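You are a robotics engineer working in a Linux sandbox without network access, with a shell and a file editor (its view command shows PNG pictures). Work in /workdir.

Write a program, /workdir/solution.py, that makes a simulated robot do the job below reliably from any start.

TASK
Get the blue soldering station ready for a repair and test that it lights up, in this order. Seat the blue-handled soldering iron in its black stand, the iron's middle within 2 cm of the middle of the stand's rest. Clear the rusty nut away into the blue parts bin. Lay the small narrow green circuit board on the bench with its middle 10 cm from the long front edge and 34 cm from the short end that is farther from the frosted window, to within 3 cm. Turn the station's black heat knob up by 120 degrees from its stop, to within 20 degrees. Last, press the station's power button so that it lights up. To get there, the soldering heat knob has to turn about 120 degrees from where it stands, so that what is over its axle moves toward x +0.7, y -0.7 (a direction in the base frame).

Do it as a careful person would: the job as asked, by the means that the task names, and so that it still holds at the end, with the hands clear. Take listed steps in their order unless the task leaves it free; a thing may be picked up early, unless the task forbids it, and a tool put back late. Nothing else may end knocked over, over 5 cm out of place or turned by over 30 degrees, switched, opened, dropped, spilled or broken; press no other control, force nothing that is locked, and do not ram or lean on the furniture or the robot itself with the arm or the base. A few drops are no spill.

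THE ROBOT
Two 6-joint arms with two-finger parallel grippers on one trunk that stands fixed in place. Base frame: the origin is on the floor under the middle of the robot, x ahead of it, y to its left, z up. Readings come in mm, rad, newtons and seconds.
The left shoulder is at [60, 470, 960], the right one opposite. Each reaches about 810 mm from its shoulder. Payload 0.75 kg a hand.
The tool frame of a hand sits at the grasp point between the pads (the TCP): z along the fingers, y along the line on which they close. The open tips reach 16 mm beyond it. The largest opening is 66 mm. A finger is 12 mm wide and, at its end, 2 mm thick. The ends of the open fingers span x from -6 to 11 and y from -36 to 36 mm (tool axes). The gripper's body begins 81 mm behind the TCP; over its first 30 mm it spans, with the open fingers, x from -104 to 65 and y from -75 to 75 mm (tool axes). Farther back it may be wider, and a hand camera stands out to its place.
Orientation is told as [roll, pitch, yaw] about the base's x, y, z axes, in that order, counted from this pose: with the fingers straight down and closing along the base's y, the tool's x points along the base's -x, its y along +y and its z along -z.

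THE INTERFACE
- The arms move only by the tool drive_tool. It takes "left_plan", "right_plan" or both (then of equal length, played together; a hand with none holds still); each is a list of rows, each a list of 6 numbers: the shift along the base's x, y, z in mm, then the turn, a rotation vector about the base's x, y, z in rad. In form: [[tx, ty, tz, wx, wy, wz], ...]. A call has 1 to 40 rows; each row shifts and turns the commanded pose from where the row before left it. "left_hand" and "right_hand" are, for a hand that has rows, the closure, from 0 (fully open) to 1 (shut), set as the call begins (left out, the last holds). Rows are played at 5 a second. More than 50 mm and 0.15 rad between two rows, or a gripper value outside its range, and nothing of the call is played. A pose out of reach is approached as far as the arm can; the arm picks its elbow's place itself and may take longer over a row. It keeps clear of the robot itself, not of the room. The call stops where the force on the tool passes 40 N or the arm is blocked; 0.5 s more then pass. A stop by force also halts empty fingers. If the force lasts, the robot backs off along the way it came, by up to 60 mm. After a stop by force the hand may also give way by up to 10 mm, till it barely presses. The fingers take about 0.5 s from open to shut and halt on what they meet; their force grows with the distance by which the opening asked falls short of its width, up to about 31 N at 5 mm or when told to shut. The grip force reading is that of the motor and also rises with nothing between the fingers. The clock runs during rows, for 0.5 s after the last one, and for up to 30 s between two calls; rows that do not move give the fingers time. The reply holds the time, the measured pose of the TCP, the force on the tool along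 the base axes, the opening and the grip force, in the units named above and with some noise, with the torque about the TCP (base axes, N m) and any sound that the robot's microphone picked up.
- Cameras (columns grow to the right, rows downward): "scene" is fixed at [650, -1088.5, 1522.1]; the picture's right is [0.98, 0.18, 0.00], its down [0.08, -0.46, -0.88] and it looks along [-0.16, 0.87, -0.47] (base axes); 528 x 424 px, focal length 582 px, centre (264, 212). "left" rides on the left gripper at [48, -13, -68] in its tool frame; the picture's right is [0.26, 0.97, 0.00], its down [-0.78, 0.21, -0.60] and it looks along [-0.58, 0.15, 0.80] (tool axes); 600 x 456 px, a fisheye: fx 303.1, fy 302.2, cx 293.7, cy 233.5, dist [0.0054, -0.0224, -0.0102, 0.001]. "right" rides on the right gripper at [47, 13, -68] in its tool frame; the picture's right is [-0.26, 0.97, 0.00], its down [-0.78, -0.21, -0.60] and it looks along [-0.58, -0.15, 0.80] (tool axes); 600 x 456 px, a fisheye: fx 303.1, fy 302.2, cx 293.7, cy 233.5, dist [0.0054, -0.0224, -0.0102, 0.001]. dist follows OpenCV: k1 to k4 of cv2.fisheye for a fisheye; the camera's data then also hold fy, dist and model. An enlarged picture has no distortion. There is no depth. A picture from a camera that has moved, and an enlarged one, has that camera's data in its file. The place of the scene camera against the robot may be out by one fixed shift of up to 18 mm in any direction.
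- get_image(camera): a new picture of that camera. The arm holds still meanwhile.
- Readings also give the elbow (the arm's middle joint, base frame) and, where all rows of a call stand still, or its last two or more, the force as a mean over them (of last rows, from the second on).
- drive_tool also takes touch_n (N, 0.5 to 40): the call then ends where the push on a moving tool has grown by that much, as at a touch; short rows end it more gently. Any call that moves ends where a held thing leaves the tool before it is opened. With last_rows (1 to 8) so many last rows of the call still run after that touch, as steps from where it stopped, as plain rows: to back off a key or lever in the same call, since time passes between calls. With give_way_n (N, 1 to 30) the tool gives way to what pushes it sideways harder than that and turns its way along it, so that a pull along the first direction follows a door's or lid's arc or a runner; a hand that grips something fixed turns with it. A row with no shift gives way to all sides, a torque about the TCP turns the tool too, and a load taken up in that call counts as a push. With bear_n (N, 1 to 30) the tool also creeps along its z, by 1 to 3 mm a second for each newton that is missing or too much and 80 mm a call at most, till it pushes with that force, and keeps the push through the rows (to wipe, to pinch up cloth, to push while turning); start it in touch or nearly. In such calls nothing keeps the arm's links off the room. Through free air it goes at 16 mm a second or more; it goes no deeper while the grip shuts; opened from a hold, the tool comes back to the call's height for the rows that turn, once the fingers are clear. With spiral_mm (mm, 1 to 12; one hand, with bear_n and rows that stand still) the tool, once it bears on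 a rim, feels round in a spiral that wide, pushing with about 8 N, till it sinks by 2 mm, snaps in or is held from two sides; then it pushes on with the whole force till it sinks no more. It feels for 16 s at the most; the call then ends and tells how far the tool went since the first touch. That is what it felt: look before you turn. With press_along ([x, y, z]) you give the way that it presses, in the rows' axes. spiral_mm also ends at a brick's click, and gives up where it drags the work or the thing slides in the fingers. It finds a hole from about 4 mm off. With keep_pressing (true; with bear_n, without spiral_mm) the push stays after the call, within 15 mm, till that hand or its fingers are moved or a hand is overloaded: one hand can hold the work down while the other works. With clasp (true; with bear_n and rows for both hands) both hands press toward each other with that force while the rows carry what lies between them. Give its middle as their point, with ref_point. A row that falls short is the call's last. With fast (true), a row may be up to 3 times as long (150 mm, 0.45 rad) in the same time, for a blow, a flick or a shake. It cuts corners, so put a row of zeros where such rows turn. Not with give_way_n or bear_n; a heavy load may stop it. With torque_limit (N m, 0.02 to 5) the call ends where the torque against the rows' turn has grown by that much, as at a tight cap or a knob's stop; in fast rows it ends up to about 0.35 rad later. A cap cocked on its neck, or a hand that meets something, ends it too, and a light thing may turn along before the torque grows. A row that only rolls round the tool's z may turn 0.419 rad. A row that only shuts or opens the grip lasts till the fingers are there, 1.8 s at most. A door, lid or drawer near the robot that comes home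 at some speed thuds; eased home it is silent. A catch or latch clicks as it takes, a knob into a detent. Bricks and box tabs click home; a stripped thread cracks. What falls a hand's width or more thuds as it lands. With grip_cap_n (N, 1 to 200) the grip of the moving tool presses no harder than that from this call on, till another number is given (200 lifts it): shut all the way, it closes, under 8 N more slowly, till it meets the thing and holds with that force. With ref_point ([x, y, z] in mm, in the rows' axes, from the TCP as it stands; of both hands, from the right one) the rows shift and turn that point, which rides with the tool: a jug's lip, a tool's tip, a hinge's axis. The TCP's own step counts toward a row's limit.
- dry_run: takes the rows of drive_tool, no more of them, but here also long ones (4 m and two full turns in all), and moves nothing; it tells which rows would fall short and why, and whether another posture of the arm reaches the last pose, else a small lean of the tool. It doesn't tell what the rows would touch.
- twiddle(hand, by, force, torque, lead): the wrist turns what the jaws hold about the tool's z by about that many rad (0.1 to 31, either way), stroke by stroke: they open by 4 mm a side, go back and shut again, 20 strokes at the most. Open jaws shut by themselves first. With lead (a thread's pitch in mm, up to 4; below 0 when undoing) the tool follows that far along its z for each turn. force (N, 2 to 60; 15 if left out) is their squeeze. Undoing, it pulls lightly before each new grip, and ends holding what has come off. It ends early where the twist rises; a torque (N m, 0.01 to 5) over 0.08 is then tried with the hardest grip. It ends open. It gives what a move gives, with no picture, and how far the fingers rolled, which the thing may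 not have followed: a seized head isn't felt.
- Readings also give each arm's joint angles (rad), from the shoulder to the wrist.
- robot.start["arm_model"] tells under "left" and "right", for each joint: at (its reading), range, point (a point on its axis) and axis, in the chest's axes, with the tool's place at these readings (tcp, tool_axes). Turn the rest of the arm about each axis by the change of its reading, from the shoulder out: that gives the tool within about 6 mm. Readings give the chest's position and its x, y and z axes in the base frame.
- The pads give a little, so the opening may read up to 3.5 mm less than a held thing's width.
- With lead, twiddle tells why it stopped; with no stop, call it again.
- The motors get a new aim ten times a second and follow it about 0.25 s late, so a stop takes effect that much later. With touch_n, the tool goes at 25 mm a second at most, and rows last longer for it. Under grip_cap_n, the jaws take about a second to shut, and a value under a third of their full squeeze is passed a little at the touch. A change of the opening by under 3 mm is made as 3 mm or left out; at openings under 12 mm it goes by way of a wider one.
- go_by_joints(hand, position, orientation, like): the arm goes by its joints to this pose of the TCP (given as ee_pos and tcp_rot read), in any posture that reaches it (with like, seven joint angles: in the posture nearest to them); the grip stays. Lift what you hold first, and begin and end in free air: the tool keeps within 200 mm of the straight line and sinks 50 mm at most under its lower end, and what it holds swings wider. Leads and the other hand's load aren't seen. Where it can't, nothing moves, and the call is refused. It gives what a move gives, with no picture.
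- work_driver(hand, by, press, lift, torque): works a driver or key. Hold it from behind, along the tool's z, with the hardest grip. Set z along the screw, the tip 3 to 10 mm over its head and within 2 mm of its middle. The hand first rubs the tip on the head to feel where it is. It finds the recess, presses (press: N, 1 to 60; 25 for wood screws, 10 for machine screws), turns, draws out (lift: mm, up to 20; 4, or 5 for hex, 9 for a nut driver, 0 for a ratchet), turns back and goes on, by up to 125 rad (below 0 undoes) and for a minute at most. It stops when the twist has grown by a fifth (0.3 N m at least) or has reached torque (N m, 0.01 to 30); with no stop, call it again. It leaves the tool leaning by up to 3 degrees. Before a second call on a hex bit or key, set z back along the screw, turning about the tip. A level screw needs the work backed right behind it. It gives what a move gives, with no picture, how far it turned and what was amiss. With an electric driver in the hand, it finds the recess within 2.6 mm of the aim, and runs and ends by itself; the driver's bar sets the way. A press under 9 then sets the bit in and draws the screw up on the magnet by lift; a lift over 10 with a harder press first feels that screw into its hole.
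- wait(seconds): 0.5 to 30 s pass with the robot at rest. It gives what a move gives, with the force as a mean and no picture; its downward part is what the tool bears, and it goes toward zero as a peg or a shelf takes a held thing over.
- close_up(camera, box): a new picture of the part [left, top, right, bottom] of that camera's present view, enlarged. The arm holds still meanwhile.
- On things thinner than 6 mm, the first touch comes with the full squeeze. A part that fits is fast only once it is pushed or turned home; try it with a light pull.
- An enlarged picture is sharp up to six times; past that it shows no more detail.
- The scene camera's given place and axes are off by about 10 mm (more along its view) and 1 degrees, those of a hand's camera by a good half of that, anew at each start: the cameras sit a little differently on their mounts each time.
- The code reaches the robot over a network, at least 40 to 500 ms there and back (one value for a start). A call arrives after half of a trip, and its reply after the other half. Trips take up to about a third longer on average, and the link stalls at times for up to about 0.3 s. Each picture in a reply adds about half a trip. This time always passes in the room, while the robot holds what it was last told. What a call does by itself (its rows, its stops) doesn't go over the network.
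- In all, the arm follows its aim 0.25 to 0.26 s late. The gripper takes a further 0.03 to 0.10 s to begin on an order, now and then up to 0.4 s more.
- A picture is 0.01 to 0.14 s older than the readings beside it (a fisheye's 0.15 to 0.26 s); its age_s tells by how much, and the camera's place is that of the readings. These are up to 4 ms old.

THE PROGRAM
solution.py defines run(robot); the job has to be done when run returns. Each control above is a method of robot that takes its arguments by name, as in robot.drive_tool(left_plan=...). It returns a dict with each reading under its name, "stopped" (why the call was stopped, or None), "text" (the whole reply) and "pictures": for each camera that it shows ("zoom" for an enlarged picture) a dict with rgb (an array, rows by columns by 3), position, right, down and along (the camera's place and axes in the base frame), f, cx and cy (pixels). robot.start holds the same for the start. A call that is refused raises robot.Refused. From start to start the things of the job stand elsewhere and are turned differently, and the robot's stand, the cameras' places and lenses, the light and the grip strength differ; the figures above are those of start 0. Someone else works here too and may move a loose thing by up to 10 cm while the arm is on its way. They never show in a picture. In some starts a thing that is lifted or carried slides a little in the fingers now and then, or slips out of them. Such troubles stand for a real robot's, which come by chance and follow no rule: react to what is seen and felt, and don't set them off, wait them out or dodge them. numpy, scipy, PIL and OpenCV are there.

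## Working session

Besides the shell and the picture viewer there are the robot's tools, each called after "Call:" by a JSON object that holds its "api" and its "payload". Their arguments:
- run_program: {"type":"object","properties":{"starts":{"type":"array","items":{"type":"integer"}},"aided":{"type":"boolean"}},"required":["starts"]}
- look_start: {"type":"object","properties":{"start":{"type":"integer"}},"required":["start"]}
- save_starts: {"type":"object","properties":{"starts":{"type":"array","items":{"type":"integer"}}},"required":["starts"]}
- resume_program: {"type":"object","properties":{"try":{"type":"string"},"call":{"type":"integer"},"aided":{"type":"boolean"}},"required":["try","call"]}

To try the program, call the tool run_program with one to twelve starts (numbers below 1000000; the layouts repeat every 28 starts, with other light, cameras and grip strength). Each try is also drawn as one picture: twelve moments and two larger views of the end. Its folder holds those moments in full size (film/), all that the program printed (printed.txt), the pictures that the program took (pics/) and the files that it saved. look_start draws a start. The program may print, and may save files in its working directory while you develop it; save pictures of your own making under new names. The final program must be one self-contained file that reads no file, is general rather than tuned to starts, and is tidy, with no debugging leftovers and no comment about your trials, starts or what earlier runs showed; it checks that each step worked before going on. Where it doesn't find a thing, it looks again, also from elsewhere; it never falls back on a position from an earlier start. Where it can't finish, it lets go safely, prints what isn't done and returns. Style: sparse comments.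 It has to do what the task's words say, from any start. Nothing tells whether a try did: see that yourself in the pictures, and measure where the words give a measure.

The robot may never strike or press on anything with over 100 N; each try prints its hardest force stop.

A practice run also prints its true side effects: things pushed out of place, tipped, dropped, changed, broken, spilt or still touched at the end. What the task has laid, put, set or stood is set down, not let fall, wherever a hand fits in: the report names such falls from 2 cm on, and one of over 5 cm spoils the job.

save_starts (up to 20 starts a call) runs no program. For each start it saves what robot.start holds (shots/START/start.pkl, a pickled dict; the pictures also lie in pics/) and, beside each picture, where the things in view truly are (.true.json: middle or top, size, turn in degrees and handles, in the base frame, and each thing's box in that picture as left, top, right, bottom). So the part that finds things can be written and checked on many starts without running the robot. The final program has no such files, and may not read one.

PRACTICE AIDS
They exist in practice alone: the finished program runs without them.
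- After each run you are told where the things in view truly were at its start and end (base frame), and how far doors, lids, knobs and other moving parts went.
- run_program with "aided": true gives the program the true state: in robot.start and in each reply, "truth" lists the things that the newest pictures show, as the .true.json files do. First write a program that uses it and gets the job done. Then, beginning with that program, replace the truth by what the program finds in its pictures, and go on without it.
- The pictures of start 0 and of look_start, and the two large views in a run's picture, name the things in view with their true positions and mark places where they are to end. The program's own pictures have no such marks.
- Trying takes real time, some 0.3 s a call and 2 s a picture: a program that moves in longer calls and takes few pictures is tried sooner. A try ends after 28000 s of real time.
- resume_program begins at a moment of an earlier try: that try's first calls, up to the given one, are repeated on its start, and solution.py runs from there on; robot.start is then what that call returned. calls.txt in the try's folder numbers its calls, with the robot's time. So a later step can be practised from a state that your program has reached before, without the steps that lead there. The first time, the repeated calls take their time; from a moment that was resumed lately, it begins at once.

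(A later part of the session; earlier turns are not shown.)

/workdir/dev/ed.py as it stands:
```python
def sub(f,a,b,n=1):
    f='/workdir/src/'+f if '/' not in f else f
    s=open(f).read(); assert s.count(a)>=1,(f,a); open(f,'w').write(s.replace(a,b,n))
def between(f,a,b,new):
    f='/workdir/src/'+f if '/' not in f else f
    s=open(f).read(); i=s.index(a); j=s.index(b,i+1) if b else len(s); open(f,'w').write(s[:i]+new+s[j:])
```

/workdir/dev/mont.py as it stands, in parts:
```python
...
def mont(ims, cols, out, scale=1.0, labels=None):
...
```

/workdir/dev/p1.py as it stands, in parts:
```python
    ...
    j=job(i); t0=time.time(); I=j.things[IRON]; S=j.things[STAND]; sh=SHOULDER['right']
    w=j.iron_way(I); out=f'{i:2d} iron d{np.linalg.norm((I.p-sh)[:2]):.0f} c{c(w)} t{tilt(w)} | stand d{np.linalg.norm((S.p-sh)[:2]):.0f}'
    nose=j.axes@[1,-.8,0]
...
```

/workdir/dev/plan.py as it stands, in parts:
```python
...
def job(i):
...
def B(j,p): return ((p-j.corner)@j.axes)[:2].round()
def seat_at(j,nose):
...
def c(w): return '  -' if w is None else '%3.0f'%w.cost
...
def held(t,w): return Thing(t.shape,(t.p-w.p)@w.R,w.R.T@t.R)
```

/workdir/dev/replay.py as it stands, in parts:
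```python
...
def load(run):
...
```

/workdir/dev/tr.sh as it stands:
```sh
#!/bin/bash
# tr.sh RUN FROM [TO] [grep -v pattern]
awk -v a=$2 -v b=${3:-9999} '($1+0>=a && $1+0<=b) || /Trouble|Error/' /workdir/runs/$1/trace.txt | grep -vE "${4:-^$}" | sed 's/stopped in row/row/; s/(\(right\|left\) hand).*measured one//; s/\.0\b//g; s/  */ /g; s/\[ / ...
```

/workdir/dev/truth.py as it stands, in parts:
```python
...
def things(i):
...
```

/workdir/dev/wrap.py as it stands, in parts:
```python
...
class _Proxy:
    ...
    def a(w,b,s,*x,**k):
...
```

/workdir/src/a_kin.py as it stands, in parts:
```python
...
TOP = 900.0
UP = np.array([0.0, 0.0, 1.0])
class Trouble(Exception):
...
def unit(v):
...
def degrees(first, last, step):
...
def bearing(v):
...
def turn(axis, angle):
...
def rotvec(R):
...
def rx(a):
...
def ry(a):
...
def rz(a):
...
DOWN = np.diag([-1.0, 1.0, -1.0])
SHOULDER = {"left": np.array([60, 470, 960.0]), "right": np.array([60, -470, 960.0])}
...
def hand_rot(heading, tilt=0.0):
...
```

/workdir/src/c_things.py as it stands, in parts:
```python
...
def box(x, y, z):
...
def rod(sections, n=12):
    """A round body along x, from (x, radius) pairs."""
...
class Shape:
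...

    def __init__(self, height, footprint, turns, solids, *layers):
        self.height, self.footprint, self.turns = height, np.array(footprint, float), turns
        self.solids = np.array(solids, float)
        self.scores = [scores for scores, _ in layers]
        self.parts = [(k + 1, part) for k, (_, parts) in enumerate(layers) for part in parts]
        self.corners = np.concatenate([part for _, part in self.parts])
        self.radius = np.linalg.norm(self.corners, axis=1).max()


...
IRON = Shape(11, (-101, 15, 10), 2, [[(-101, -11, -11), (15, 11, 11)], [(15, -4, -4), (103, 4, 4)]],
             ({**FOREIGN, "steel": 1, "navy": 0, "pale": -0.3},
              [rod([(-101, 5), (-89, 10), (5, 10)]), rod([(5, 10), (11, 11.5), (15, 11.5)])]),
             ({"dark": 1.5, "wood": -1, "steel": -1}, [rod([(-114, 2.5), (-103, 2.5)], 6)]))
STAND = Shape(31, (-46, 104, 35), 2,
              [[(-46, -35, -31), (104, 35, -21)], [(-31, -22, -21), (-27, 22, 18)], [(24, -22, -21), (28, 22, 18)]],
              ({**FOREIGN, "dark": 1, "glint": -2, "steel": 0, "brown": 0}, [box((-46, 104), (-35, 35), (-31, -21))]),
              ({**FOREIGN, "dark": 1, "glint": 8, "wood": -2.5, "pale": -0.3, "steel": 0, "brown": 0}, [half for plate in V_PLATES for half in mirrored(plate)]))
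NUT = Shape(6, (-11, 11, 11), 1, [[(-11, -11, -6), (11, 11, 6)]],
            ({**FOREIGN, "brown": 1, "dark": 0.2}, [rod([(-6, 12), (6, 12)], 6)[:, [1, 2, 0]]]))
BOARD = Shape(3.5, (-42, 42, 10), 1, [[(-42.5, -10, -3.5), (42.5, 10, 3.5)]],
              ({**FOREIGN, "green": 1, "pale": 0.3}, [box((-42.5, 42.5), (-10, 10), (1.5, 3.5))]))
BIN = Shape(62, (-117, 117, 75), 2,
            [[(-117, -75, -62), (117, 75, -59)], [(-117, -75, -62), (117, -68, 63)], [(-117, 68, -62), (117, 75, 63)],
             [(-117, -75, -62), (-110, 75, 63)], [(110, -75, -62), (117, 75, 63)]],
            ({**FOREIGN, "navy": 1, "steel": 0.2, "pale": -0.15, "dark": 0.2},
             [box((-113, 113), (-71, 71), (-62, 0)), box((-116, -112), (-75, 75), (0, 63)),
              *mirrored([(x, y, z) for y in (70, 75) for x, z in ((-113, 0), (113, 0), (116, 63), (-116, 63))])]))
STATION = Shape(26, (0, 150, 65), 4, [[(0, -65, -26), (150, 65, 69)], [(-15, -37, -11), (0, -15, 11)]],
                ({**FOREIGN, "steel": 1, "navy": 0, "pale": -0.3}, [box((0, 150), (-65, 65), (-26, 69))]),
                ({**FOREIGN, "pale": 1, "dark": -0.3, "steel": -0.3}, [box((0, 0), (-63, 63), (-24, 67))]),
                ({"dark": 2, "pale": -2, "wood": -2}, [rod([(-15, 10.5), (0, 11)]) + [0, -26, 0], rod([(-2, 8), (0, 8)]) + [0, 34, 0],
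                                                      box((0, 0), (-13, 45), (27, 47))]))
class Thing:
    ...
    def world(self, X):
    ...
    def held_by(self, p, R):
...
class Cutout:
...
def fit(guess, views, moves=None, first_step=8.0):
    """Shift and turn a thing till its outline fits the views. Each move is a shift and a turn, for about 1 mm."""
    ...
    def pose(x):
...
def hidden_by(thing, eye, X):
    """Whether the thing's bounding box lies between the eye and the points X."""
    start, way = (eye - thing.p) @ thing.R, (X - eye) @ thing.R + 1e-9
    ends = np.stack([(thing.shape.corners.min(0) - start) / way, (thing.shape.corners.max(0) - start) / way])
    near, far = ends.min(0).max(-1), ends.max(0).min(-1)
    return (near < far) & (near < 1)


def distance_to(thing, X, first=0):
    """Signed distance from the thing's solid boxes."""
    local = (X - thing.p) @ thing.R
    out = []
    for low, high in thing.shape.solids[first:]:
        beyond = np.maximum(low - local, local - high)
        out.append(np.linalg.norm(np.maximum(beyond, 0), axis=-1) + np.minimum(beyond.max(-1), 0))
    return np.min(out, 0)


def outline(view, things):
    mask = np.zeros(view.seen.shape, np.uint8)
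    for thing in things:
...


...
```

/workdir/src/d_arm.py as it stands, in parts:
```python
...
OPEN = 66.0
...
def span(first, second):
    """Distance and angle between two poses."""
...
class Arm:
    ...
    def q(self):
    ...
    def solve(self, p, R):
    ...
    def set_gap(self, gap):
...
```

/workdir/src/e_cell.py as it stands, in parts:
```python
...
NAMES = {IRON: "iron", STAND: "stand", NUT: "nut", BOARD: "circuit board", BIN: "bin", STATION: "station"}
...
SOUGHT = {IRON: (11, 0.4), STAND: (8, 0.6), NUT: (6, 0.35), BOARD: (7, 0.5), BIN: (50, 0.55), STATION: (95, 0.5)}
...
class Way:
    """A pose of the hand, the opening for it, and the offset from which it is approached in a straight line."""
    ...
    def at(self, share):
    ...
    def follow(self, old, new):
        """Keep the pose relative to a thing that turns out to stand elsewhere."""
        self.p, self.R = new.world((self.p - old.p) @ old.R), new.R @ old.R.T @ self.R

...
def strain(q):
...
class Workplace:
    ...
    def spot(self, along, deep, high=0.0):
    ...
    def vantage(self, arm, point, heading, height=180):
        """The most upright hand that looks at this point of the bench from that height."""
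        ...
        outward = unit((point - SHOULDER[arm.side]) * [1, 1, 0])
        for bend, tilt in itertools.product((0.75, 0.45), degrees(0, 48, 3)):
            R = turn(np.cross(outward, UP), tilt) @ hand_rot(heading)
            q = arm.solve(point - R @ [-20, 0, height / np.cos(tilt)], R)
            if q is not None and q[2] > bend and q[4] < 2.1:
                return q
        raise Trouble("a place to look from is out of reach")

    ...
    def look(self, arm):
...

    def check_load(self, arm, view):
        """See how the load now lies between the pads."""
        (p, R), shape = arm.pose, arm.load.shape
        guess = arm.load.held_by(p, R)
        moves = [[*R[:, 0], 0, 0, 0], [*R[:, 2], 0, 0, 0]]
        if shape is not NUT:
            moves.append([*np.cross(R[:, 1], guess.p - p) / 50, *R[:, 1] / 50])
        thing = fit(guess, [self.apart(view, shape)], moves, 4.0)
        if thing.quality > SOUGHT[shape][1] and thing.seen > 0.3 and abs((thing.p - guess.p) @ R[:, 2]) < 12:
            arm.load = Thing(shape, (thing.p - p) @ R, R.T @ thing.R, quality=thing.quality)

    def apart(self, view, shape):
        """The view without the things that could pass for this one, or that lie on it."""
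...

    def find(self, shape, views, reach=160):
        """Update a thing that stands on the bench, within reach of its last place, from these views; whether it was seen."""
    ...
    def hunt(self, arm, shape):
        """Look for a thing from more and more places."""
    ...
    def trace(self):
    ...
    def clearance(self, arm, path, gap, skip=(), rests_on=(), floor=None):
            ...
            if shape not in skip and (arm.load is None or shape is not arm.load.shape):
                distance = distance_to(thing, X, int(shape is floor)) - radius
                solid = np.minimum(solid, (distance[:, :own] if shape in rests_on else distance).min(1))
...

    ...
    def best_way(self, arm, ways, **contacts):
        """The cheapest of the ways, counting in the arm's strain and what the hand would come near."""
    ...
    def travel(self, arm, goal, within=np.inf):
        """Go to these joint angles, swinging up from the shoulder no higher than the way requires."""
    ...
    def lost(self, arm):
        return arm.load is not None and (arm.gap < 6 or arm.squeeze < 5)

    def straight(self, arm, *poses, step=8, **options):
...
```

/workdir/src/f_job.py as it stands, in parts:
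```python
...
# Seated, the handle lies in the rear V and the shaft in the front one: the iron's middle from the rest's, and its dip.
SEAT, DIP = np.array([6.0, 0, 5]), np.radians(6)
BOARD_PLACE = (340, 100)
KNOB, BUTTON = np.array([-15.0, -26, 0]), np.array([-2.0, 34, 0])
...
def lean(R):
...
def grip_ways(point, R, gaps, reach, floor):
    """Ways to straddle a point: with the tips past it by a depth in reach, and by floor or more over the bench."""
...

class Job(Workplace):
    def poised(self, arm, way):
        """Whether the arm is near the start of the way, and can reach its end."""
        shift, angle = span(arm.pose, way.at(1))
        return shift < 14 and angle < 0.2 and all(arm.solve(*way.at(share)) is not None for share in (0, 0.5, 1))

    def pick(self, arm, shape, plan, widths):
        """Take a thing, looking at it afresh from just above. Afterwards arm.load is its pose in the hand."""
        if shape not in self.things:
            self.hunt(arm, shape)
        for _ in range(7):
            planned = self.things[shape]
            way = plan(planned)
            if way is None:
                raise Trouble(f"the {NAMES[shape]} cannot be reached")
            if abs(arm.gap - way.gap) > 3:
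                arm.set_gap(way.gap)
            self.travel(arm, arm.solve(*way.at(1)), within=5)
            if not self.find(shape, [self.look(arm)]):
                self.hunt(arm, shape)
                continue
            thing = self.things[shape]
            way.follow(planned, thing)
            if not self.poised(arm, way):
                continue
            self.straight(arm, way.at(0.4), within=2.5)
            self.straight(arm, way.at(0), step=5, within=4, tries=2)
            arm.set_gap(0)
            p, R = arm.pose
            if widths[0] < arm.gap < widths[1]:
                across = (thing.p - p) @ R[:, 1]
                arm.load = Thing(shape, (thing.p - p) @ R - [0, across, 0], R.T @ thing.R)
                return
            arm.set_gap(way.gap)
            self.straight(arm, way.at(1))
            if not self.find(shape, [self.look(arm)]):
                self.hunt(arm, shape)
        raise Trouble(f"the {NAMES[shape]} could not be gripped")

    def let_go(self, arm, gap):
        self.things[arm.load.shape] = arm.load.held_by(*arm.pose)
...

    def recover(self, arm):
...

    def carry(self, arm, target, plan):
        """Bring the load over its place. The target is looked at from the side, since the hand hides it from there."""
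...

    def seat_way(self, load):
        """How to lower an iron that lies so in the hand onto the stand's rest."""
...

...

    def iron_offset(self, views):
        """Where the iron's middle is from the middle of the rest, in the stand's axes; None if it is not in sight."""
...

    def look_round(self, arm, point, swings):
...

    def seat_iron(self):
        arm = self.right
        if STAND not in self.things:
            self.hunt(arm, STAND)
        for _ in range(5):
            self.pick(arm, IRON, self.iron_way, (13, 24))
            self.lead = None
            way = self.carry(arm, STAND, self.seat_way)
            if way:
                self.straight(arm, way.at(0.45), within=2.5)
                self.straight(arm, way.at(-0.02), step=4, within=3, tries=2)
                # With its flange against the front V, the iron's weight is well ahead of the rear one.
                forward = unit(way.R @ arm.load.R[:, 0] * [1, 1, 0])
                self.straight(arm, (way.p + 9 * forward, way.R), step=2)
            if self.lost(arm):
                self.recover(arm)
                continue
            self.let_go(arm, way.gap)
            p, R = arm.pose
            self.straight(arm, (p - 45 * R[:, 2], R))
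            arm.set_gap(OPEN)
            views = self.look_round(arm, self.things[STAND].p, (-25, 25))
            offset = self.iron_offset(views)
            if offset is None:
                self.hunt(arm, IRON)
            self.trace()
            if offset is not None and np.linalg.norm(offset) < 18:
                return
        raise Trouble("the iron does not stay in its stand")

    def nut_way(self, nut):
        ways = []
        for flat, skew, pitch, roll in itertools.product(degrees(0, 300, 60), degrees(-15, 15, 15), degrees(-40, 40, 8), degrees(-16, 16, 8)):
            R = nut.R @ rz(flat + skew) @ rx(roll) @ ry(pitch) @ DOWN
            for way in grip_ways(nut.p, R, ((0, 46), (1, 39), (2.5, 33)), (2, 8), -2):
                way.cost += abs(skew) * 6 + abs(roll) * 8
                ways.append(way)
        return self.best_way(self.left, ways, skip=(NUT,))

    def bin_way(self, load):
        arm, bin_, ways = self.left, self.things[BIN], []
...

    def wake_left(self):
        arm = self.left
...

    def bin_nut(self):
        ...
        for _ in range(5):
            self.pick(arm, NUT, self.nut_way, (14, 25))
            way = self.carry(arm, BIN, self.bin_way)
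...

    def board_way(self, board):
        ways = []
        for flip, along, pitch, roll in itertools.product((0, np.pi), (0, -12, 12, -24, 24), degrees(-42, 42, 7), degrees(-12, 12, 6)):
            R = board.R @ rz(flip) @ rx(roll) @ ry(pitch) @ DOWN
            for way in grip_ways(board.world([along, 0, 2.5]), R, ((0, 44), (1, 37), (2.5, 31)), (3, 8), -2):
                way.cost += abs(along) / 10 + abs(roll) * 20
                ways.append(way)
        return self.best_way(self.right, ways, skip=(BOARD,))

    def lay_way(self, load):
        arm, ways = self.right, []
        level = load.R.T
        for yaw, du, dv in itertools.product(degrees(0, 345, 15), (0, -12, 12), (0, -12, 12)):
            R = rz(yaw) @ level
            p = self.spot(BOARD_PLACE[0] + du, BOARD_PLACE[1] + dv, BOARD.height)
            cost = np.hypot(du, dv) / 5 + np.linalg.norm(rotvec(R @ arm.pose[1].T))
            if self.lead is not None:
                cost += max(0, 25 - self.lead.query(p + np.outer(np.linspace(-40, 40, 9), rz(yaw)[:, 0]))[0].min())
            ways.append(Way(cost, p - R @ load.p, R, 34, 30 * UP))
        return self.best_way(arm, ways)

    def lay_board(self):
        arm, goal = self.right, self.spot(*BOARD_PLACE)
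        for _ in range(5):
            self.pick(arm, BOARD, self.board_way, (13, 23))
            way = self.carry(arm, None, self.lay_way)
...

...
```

```bash
cd /workdir && python3 - <<'E'
exec(open('dev/ed.py').read())
# load check: no depth
between('e_cell.py','    def check_load(','    def apart(','''    def check_load(self, arm, view):
        """See how far the load has slid or swung between the pads; one picture does not tell how deep it lies."""
        (p, R), shape = arm.pose, arm.load.shape
        guess = arm.load.held_by(p, R)
        moves = [[*R[:, 0], 0, 0, 0], [*np.cross(R[:, 1], guess.p - p) / 50, *R[:, 1] / 50]]
        thing, still = (fit(guess, [self.apart(view, shape)], moves[:1 if shape is NUT else 2], step) for step in (4.0, 0.0))
        if thing.quality > SOUGHT[shape][1] and thing.seen > 0.3 and thing.score > 1.04 * still.score:
            arm.load = Thing(shape, (thing.p - p) @ R, R.T @ thing.R, quality=thing.quality)

''')
sub('e_cell.py','''        for bend, tilt in itertools.product((0.75, 0.45), degrees(0, 48, 3)):
            R = turn(np.cross(outward, UP), tilt) @ hand_rot(heading)''','''        for bend, swing, tilt in itertools.product((0.75, 0.45), (0, 0.4, -0.4), degrees(0, 48, 3)):
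            R = turn(np.cross(outward, UP), tilt) @ hand_rot(heading + swing)''')
sub('e_cell.py','''            if q is not None and q[2] > bend and q[4] < 2.1:
                return q''','''            if q is not None and q[2] > bend and q[4] < 2.1 and (arm.load is None or abs(q[5] - arm.q[5]) < 2):
                return q''')
sub('e_cell.py','''        self.p, self.R = new.world((self.p - old.p) @ old.R), new.R @ old.R.T @ self.R''','''        alike = [new.R @ rz(2 * np.pi * k / new.shape.sides) @ old.R.T for k in range(new.shape.sides)]
        swing = max(alike, key=np.trace)
        self.p, self.R = new.p + swing @ (self.p - old.p), swing @ self.R''')
sub('c_things.py','''    def __init__(self, height, footprint, turns, solids, *layers):
        self.height, self.footprint, self.turns = height, np.array(footprint, float), turns''','''    def __init__(self, height, footprint, turns, solids, *layers, sides=1):
        self.height, self.footprint, self.turns, self.sides = height, np.array(footprint, float), turns, sides''')
sub('c_things.py','[rod([(-6, 12), (6, 12)], 6)[:, [1, 2, 0]]]))','[rod([(-6, 12), (6, 12)], 6)[:, [1, 2, 0]]]), sides=6)')
sub('c_things.py','[box((-42.5, 42.5), (-10, 10), (1.5, 3.5))]))','[box((-42.5, 42.5), (-10, 10), (1.5, 3.5))]), sides=2)')

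between('f_job.py','class Job(','    def let_go(','''class Job(Workplace):
    def __init__(self, robot):
        super().__init__(robot)
        self.nose = None

    def poised(self, arm, way):
        """Whether the arm is near the start of the way, and can reach its end."""
        shift, angle = span(arm.pose, way.at(1))
        return shift < 14 and angle < 0.2 and all(arm.solve(*way.at(share)) is not None for share in (0, 0.5, 1))

    def pick(self, arm, shape, plan, dearest=np.inf):
        """Take a thing, looking at it afresh from just above, unless there is no way cheap enough."""
        if shape not in self.things:
            self.hunt(arm, shape)
        for _ in range(8):
            planned = self.things[shape]
            way = plan(planned)
            if way is None or way.cost > dearest:
                return False
            if abs(arm.gap - way.gap) > 3:
                arm.set_gap(way.gap)
            self.travel(arm, arm.solve(*way.at(1)), within=5)
            if not self.find(shape, [self.look(arm)]):
                self.hunt(arm, shape)
                if np.linalg.norm(self.things[shape].p - planned.p) > 10:
                    continue
                self.travel(arm, arm.solve(*way.at(1)), within=5)
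                self.look(arm)
            thing = self.things[shape]
            way.follow(planned, thing)
            if not self.poised(arm, way):
                continue
            self.straight(arm, way.at(0.4), within=2.5)
            self.straight(arm, way.at(0), step=5, within=4, tries=2)
            arm.set_gap(0)
            p, R = arm.pose
            if WIDTHS[shape][0] < arm.gap < WIDTHS[shape][1]:
                arm.load = Thing(shape, (thing.p - p) @ R + [0, (p - way.p) @ R[:, 1], 0], R.T @ thing.R)
                return True
            self.withdraw(arm, way.gap)
            self.hunt(arm, shape)
        raise Trouble(f"the {NAMES[shape]} could not be gripped")

    def withdraw(self, arm, gap):
        """Open the fingers and draw them back along their length."""
        if arm.load is not None:
            self.let_go(arm, gap)
        else:
            arm.set_gap(gap)
        p, R = arm.pose
        self.straight(arm, (p - 45 * R[:, 2], R))

    def slide(self, arm, shape, plan, drawback, lengths, yaws=(0,)):
        """Grip a thing and slide it over the bench to the place with the least drawback."""
        if not self.pick(arm, shape, plan):
            raise Trouble(f"the {NAMES[shape]} cannot be reached")
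        (p, R), ways = arm.pose, []
        start = arm.load.held_by(p, R)
        for angle, length, yaw in itertools.product(degrees(0, 340, 20), lengths, yaws):
            moved = Thing(shape, start.p + rz(angle) @ [length, 0, 0], rz(yaw) @ start.R)
            overhang = max(0, 12 - ((moved.world(shape.corners.mean(0)) - self.corner) @ self.axes)[:2].min() + shape.footprint[2])
            end = moved.p + rz(yaw) @ (p - start.p)
            ways.append(Way(drawback(moved) + overhang + length / 10 + 10 * abs(yaw), end, rz(yaw) @ R, 30, p - end, (0, 0, -yaw)))
        way = self.best_way(arm, ways)
        if way:
            self.straight(arm, way.at(0), step=6, within=4, tries=2)
        self.withdraw(arm, arm.gap + 18)
        self.hunt(arm, shape)
        self.trace()

''')
sub('f_job.py','BOARD_PLACE = ','WIDTHS = {IRON: (13, 25), STAND: (0.3, 9), NUT: (14, 25), BOARD: (13, 23)}\nBOARD_PLACE = ')
sub('e_cell.py','(arm.gap < 6 or arm.squeeze < 5)','(arm.gap < 6 and arm.load.shape is not STAND or arm.squeeze < 5)')

between('f_job.py','    def seat_way(','    def iron_offset(','''    def lying(self, stand):
        """The stand's axes, turned to the way that the iron is to point."""
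        return stand.R @ rz(np.pi * (stand.R[:, 0] @ self.nose < 0))

    def cramp(self, stand):
        """By how much a seated iron and the start of its lead lack room beside the bin and before the station."""
        X = stand.p + np.outer(np.linspace(-125, 115, 25), self.lying(stand)[:, 0])
        station = self.things[STATION]
        room = [distance_to(station, X), distance_to(station, X + 25 * station.R[:, 0])]
        room += [distance_to(self.things[BIN], X)] if BIN in self.things else []
        return max(0, 45 - np.min(room))

    def stand_way(self, stand):
        ways = []
        for plate, flip, pitch, roll in itertools.product((-29, 26), (-1, 1), degrees(-40, 40, 8), degrees(-30, 30, 6)):
            R = stand.R @ ry(roll) @ rz(flip * np.pi / 2) @ ry(pitch) @ DOWN
            for way in grip_ways(stand.world([plate, 0, -5]), R, ((0, 26),), (6, 10), 11):
                way.cost += 12 * abs(roll) + (plate < 0)
                ways.append(way)
        return self.best_way(self.right, ways, skip=(STAND,))

    def seat_way(self, load):
        """How to lower an iron that lies so in the hand onto the stand's rest."""
        arm, stand, ways = self.right, self.things[STAND], []
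        for flip, roll in itertools.product((0, np.pi), degrees(-60, 60, 10)):
            lying = self.lying(stand) @ rz(flip)
            R = lying @ ry(DIP) @ rx(roll) @ load.R.T
            if -R[2, 2] > 0.7:
                ways.append(Way(10 * flip + lean(R), stand.p + lying @ SEAT - R @ load.p, R, 36, 45 * UP))
        held, arm.load = arm.load, load
        way = self.best_way(arm, ways, rests_on=(STAND,))
        arm.load = held
        return way

    def iron_way(self, iron):
        ways, seats = [], [np.inf]
        for flip, pitch, along in itertools.product((0, np.pi), degrees(-36, 36, 12), (-10, -3, -17)):
            rel = ry(pitch) @ rz(flip) @ DOWN
            seat = self.seat_way(Thing(IRON, [4.5, 0, 7] - along * rel[0], rel.T))
            for roll in degrees(-40, 40, 5) if seat else ():
                for way in grip_ways(iron.world([along, 0, 0]), iron.R @ rx(roll) @ rel, ((0, 50), (1, 42), (2.5, 35)), (4, 10), -1):
                    way.cost += seat.cost + abs(along + 10) / 10
                    ways.append(way)
            seats += [seat.cost] if seat else []
        for way in ways:
            way.cost -= min(seats)
        return self.best_way(self.right, ways, skip=(IRON,))

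    def drag_way(self, iron):
        """Any grip of the handle, even a shallow one with a finger on the bench."""
        ways = []
        for flip, pitch, roll, along in itertools.product((0, np.pi), degrees(-36, 36, 12), degrees(-48, 48, 4), (-10, -35, -60, -80)):
            R = iron.R @ rx(roll) @ ry(pitch) @ rz(flip) @ DOWN
            for way in grip_ways(iron.world([along, 0, 0]), R, ((0, 36), (2, 30)), (4, 10), -5):
                way.cost += 10 * abs(roll) + abs(along + 35) / 15
                ways.append(way)
        return self.best_way(self.right, ways, skip=(IRON,))

    def awkward(self, arm, thing, reach):
        """The drawback of a place that is far from the arm's shoulder or near other things."""
        others = [distance_to(other, thing.p) for other in self.things.values() if other.shape is not thing.shape]
        return max(0, np.hypot(*(thing.p - SHOULDER[arm.side])[:2]) - reach) / 3 + max(0, 70 - min(others)) / 2

''')
between('f_job.py','    def seat_iron(','    def nut_way(','''    def seat_iron(self):
        arm, tipped = self.right, 0
        if STAND not in self.things:
            self.hunt(arm, STAND)
        # Pointing away from the station and the way it lies, the iron bends its lead least.
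        self.nose = self.axes @ [1, -0.8, 0]
        self.nose = self.lying(self.things[STAND])[:, 0]
        if self.cramp(self.things[STAND]) > 22:
            self.slide(arm, STAND, self.stand_way, self.cramp, (15, 25, 35), degrees(-18, 18, 6))
        for attempt in range(7):
            if not self.pick(arm, IRON, self.iron_way, np.inf if attempt > 1 or tipped else 40):
                self.slide(arm, IRON, self.drag_way, lambda iron: self.awkward(arm, iron, 600), (40, 70, 100))
                continue
            self.lead = None
            if tipped:
                self.free_lead()
            way = self.carry(arm, STAND, self.seat_way)
            if way:
                self.straight(arm, way.at(0.45), within=2.5)
                self.straight(arm, way.at(-0.04), step=4, within=3, tries=2)
                # With its flange against the front V, the iron's weight is well ahead of the rear one.
                forward = unit(way.R @ arm.load.R[:, 0] * [1, 1, 0])
                self.straight(arm, (way.at(-0.04)[0] + 11 * forward, way.R), step=2)
            if self.lost(arm):
                self.recover(arm)
                continue
            self.withdraw(arm, way.gap)
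            arm.set_gap(OPEN)
            offset = self.iron_offset(self.look_round(arm, self.things[STAND].p, (-25, 25)))
            if offset is None:
                self.hunt(arm, IRON)
            self.trace()
            if offset is not None and np.linalg.norm(offset) < 18 and self.things[IRON].R[2, 0] < 0.08:
                return
            tipped += 1
        raise Trouble("the iron does not stay in its stand")

    def free_lead(self):
        """Hold the iron high, so that its lead comes off whatever it has caught on."""
        arm = self.right
        self.travel(arm, self.vantage(arm, self.spot(230, 90), bearing(-arm.pose[1][:, 0]), 300))

''')
sub('f_job.py','np.array([6.0, 0, 5])','np.array([3.0, 0, 5])')
# nut
between('f_job.py','    def nut_way(','    def wake_left(','''    def nut_way(self, nut, arm=None):
        ways = []
        for flat, skew, pitch, roll in itertools.product(degrees(0, 300, 60), degrees(-15, 15, 15), degrees(-40, 40, 8), degrees(-16, 16, 8)):
            R = nut.R @ rz(flat + skew) @ rx(roll) @ ry(pitch) @ DOWN
            for way in grip_ways(nut.p, R, ((0, 46), (1, 39), (2.5, 33)), (2, 8), -2):
                way.cost += abs(skew) * 6 + abs(roll) * 8
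                ways.append(way)
        return self.best_way(arm or self.left, ways, skip=(NUT,))

    def bin_way(self, load):
        """The hand just fits into the bin with its rail along it, if it leans outward and swings in on the way down."""
        arm, bin_, ways = self.left, self.things[BIN], []
        across = bin_.R[:, 1] * np.sign(bin_.R[:, 1] @ (bin_.p - SHOULDER[arm.side]))
        along = np.cross(UP, across)
        lowest = np.concatenate([load.world(load.shape.corners), box((0, 9.5), (-17, 17), (16, 16))])
        for tilt, roll, (drop, dear) in itertools.product(degrees(0, 42, 6), degrees(-10, 10, 10), ((0, 0), (11, 4), (30, 25))):
            R = rz(bearing(across)) @ rx(roll) @ hand_rot(0, tilt)
            high = TOP + 4 + drop - (lowest @ R[2]).min()
            for out, aside, (swing, drift) in itertools.product(np.arange(-4, 51, 9), (-20, 0, 20), ((0, 0), (0.12, 0), (0.24, 0), (0.24, 15))):
                p = bin_.p + out * across + aside * along - R @ load.p
                cost = lean(R) / 2 + abs(aside) / 40 + swing + dear
                ways.append(Way(cost, np.array([*p[:2], high]), R, 32, (150 - drop) * UP + drift * across, -swing * along))
        return self.best_way(arm, ways, floor=BIN)

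''')
between('f_job.py','    def board_way(','    def lay_board(','''    def board_way(self, board):
        arm, ways = self.right, []
        for flip, pitch in itertools.product((0, np.pi), degrees(-42, 42, 7)):
            rel = rz(flip) @ ry(pitch) @ DOWN
            lays = [arm.solve(self.spot(*BOARD_PLACE, 10), rz(yaw) @ rel) for yaw in degrees(0, 330, 30)]
            lay = min([strain(q) for q in lays if q is not None], default=60)
            for along, roll in itertools.product((0, -12, 12, -24, 24), degrees(-12, 12, 6)):
                for way in grip_ways(board.world([along, 0, 2.5]), board.R @ rx(roll) @ rel, ((0, 44), (1, 37), (2.5, 31)), (3, 8), -2):
                    way.cost += lay + abs(along) / 10 + abs(roll) * 20
                    ways.append(way)
        return self.best_way(arm, ways, skip=(BOARD,))

    def lay_way(self, load):
        arm, ways = self.right, []
        for yaw, du, dv in itertools.product(degrees(0, 345, 15), (0, -12, 12), (0, -12, 12)):
            R = rz(yaw) @ load.R.T
            p = self.spot(BOARD_PLACE[0] + du, BOARD_PLACE[1] + dv, BOARD.height)
            cost = np.hypot(du, dv) / 2 + np.linalg.norm(rotvec(R @ arm.pose[1].T))
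            if self.lead is not None:
                cost += max(0, 25 - self.lead.query(p + np.outer(np.linspace(-40, 40, 9), rz(yaw)[:, 0]))[0].min())
            ways.append(Way(cost, p - R @ load.p, R, 34, 30 * UP))
        return self.best_way(arm, ways)

''')
sub('f_job.py','self.pick(arm, NUT, self.nut_way, (14, 25))','self.pick(arm, NUT, self.nut_way)')
sub('f_job.py','self.pick(arm, BOARD, self.board_way, (13, 23))','self.pick(arm, BOARD, self.board_way)')
sub('dev/p1.py',"    w=j.iron_way(I);","""    j.nose=j.axes@[1,-.8,0]; j.nose=j.lying(S)[:,0]; cr=j.cramp(S)
    if cr>22:
        w=j.stand_way(S); p,R=w.p,w.R; j.right.read=j.right.solve(p,R)
        def pk(*a): j.right.load=held(S,w); return True
        def st(arm,pose,**k): arm.read=arm.solve(*pose)
        def wd(arm,g): j.things[STAND]=arm.load.held_by(*arm.pose); arm.load=None
        j.pick,j.straight,j.withdraw,j.hunt,j.trace=pk,st,wd,lambda *a:0,lambda:0
        j.slide(j.right,STAND,None,j.cramp,(15,25,35),degrees(-18,18,6)); S2=j.things[STAND]
        print(i,'SHIFT cramp %.0f -> %.0f'%(cr,j.cramp(S2)),'grip',c(w),tilt(w),B(j,S2.p)-B(j,S.p),np.degrees(rotvec(S2.R@S.R.T))[2].round()); S=S2
    w=j.iron_way(I)
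    if w is None or w.cost>40: d=j.drag_way(I); print(i,'DRAG',c(d),tilt(d),d and (d.gap,held(I,d).p))
    0;""")
E
time python3 dev/p1.py 2 6 10 11 13 15 17 18 19 20 21 26 27
```

```text
2 DRAG  18 38 (36, array([63.2, -0. , 23.4]))
 2 iron d712 c  - t   | stand d484          room  70 room  77 | nut d641 c 11 t32 bin c 14 | board c 11 t15 lay c  0 | knob d732 c 12 [ 30. -12.  28.] press c  3 t54
 6 iron d667 c 14 t25 | stand d434 c  0 t 8 room  96 room 103 | nut d559 c  0 t 0 bin c  6 | board c  3 t21 lay c  0 | knob d671 c  5 [ 45. -40.  40.] press c  3 t45
10 SHIFT cramp 30 -> 1 grip   0  0 [-18. -17.] 6.0
10 DRAG  19 28 (30, array([39.5,  0. ,  6. ]))
10 iron d663 c 45 t28 | stand d516 c 22 t 8 room  39 room  46 | nut d569 c  1 t 8 bin c  1 | board c  0 t 0 lay c  0 | knob d672 c  5 [ 45. -42.  40.] press c  3 t45
11 SHIFT cramp 31 -> 15 grip   4 12 [  4. -14.] -6.0
11 iron d604 c  6 t19 | stand d611 c  3 t19 room  19 room  26 | nut d546 c  0 t 0 bin c  3 | board c  1 t 7 lay c  0 | knob d720 c  8 [ 36. -35.  30.] press c  3 t57
13 iron d548 c  1 t 0 | stand d602 c  3 t21 room  28 room  35 | nut d551 c  0 t 0 bin c  9 | board c  2 t14 lay c  0 | knob d720 c 10 [ 36. -30.  35.] press c  6 t54
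15 iron d455 c  0 t 0 | stand d446 c  0 t 6 room 147 room 147 | nut d668 c 12 t32 bin c 27 | board c  5 t14 lay c  0 | knob d637 c  5 [ 51. -40.  38.] press c  3 t60
17 SHIFT cramp 76 -> 32 grip   0  0 [-14.  -6.] 18.0
17 iron d431 c  0 t 0 | stand d528 c  9 t 6 room   4 room  11 | nut d595 c  7 t32 bin c 27 | board c  0 t 0 lay c  0 | knob d638 c  6 [ 48. -22.  45.] press c  3 t54
18 iron d630 c 13 t23 | stand d605 c  2 t18 room  26 room  33 | nut d523 c  0 t 0 bin c 12 | board c  3 t21 lay c  0 | knob d768 c 26 [ 33. -35. -15.] press c  6 t60
19 SHIFT cramp 25 -> 0 grip   2 16 [ -1. -15.] -6.0
19 iron d543 c  0 t 0 | stand d605 c  3 t21 room  68 room  61 | nut d538 c  0 t 0 bin c  3 | board c  1 t 7 lay c  0 | knob d720 c 10 [ 33. -12.  32.] press c  3 t51
20 SHIFT cramp 45 -> 37 grip   1  6 [34. -9.] -18.0
20 iron d485 c  1 t12 | stand d576 c 42 t12 room   5 room  -2 | nut d564 c  5 t32 bin c  6 | board c  0 t 0 lay c  0 | knob d671 c  6 [ 45. -32.  42.] press c  3 t45
21 SHIFT cramp 66 -> 27 grip   0  0 [ -1. -15.] 18.0
21 iron d676 c 28 t25 | stand d547 c 12 t 8 room  10 room  17 | nut d571 c  1 t 8 bin c  6 | board c  0 t 0 lay c  0 | knob d672 c  7 [ 45. -18.  43.] press c  3 t42
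26 SHIFT cramp 26 -> 1 grip   0  0 [ -3. -24.] 0.0
26 iron d545 c  1 t 0 | stand d469 c  0 t 6 room  46 room  53 | nut d646 c 12 t40 bin c 21 | board c  1 t 0 lay c  0 | knob d684 c  7 [ 42. -40.  30.] press c  3 t48
27 iron d517 c  0 t 0 | stand d445 c  0 t 6 room  40 room  47 | nut d660 c 86 t33 bin c 31 | board c  0 t 0 lay c  0 | knob d637 c  5 [ 51. -40.  38.] press c  3 t60
real	0m32.134s
user	0m32.094s
sys	0m0.160s
```

```bash
cd /workdir && python3 - <<'E'
exec(open('dev/ed.py').read())
between('c_things.py','def distance_to(','def outline(','''def distance_to(thing, X, solids=None):
    """Signed distance from the thing's solid boxes, or from the given ones."""
    local = (X - thing.p) @ thing.R
    out = []
    for low, high in thing.shape.solids if solids is None else solids:
        beyond = np.maximum(low - local, local - high)
        out.append(np.linalg.norm(np.maximum(beyond, 0), axis=-1) + np.minimum(beyond.max(-1), 0))
    return np.min(out, 0)


''')
sub('e_cell.py','distance_to(thing, X, int(shape is floor))','distance_to(thing, X, shape.solids[int(shape is floor):])')
sub('c_things.py','''        self.radius = np.linalg.norm(self.corners, axis=1).max()''','''        self.radius = np.linalg.norm(self.corners, axis=1).max()
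        self.bounds = self.corners.min(0), self.corners.max(0)''')
sub('c_things.py','np.stack([(thing.shape.corners.min(0) - start) / way, (thing.shape.corners.max(0) - start) / way])','np.stack([(bound - start) / way for bound in thing.shape.bounds])')
between('f_job.py','    def cramp(','    def stand_way(','''    def cramp(self, stand):
        """By how much a seated iron and the start of its lead lack room beside the bin and before the station."""
        X = stand.p + np.outer(np.linspace(-105, 115, 23), self.lying(stand)[:, 0])
        room = [distance_to(self.things[STATION], X, [((-20, -65, -26), (150, 65, 69))])]
        room += [distance_to(self.things[BIN], X, [BIN.bounds])] if BIN in self.things else []
        return max(0, 45 - np.min(room))

''')
sub('f_job.py','self.cramp(self.things[STAND]) > 22','self.cramp(self.things[STAND]) > 27')
sub('dev/p1.py','cr>22','cr>27')
sub('f_job.py','(15, 25, 35)','(16, 26, 36)'); sub('dev/p1.py','(15,25,35)','(16,26,36)')
E
cat > dev/p2.py <<'E'
exec(open('/workdir/dev/plan.py').read())
import mont
ims=[]
for i in [int(a) for a in sys.argv[1:]]:
    j=job(i); j.nose=j.axes@[1,-.8,0]; im=np.full((480,560,3),255,np.uint8)
    ts=list(j.things.values())+[seat_at(j,j.nose)]
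    for t in ts:
        for lo,hi in t.shape.solids:
            P=((t.world(box(*zip(lo,hi)))-j.corner)@j.axes)[:,:2]; cv2.polylines(im,[cv2.convexHull(np.c_[P[:,0]+20,460-P[:,1]].astype(np.int32))],True,(0,0,255) if t is ts[-1] else (0,0,0))
    for s,col in (('left',(0,160,0)),('right',(255,0,0))):
        P=B(j,SHOULDER[s]); 
        for r in (600,700): cv2.circle(im,(int(P[0]+20),int(460-P[1])),r,col)
    cv2.rectangle(im,(20,460),(900,-10),(150,150,150)); ims.append(im)
mont.mont(ims,4,'/workdir/dev/a.png',0.8,sys.argv[1:])
E
python3 dev/p1.py 10 11 17 19 20 21 26| grep -E "SHIFT|DRAG"; python3 dev/p2.py 10 11 17 20 21 27 15 16
```

```text
10 DRAG  19 28 (30, array([39.5,  0. ,  6. ]))
11 SHIFT cramp 31 -> 13 grip   4 12 [  9. -35.] 0.0
17 SHIFT cramp 63 -> 6 grip   0  0 [  9. -35.] -18.0
20 SHIFT cramp 76 -> 35 grip   1  6 [35. -9.] -18.0
21 SHIFT cramp 53 -> 1 grip   0  0 [ 10. -35.] -18.0
```

View /workdir/dev/a.png

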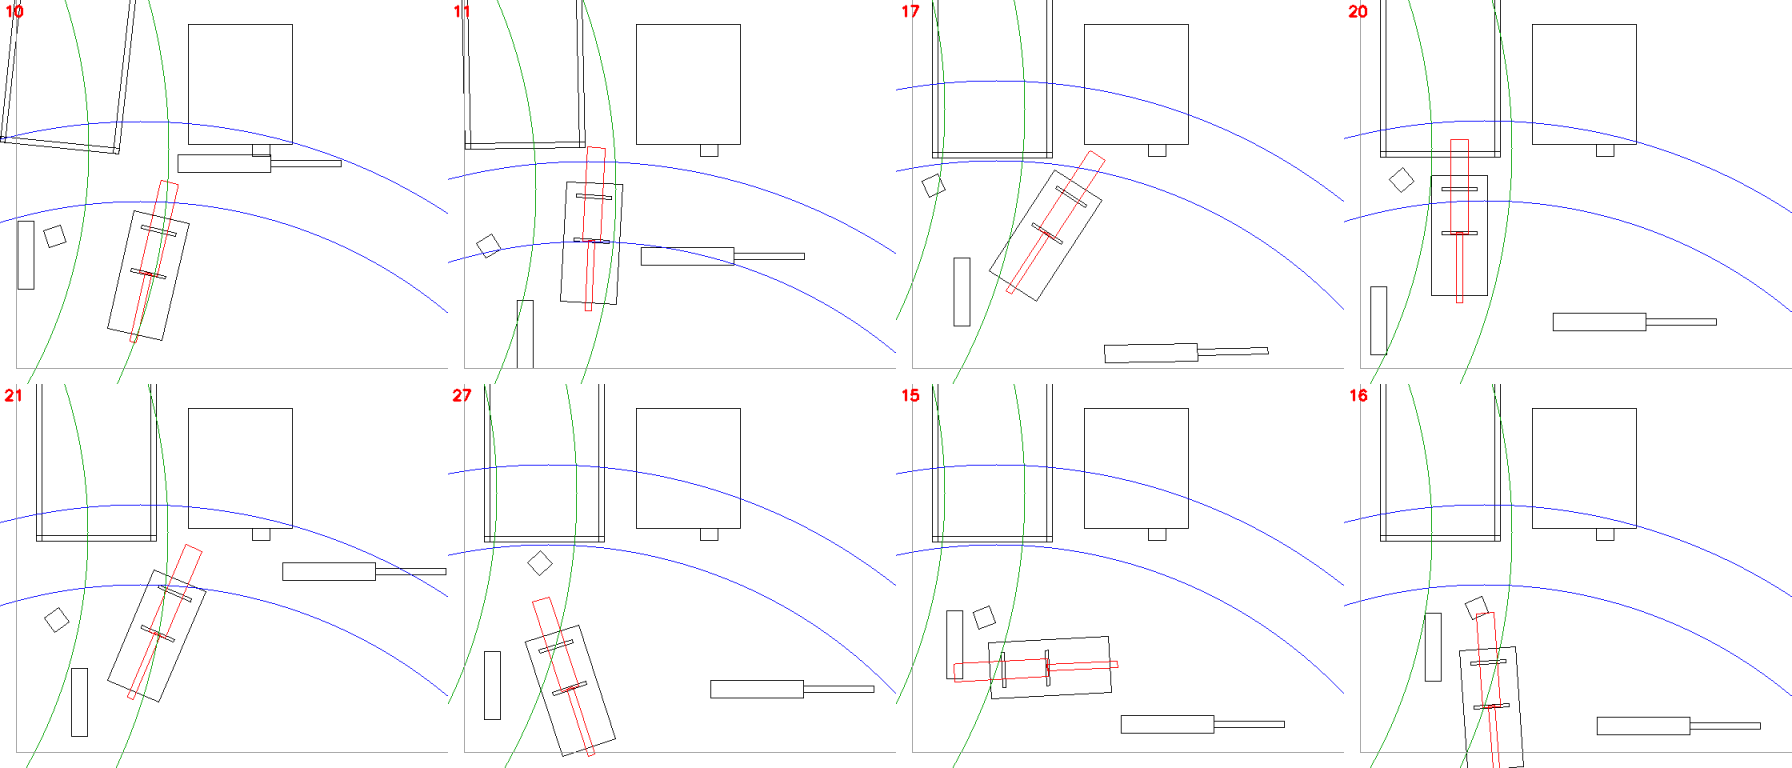

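```bash
cd /workdir && python3 dev/pics.py 014_start0 59 61 63 65 112 124; dev/tr.sh 014_start0 110 126 'TRUTH' | cut -c1-150
```

```text
110 locate right True jump [-0. -0. -0.1] [0. 0. -0.1]
110 pointer -6.000000000000001
110 press_way cost 13.8 gap 0 z [1.6 6.9 -7.1] x [-1.6 -6.9 -7.1]
111 move right 14 calls 1 at [632. -79. 969.] err [-0.3 -0.8 -0.7] F [-22. -17. -3.] gap 34.3 
112 locate right True jump [1.8 -1.5 0.4] [-0.3 -0.6 -0.5]
112 lit False
112 press_way cost 14.1 gap 0 z [1.6 6.9 -7.1] x [-1.6 -6.9 -7.1]
113 gap 0 -> 0 22.5
114 move right 5 calls 1 at [655. -70. 939.] err [-0.5 0.3 1.5] F [-28. -18. -4.] gap 0 
115 move right 8 calls 1 at [667. -61. 927.] err [-1.7 -3.3 -10.7] F [1. 0. -0.] gap 0 
116 STOP row 4 [[0.9, -0.8, 0.4], [-9.1, -6.7, 2]]
117 STOP row 4 [[0.2, -0.5, 0.3], [20.1, 12.8, 3.3]]
118 STOP row 4 [[0.7, -0.4, 0], [19.2, 13.3, 4.9]]
120 move right 3 calls 5 at [653. -72. 934.] err [-0.4 -0.3 -3.5] F [20. 14. -1.] gap 0 
121 gap 40 -> 40 0
123 move right 6 calls 2 at [637. -79. 972.] err [-0.3 -0.1 2.9] F [5. 2. 6.] gap 40 
124 locate right True jump [-0.3 0.2 0.1] [0. 0. 0.]
125 move right 14 calls 1 at [542. -216. 1072.] err [0.4 0.7 -2.6] F [20. 10. 4.] gap 40 
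126 locate right True jump [-0.3 2.2 0.5] [0.3 0.1 0.1]
```

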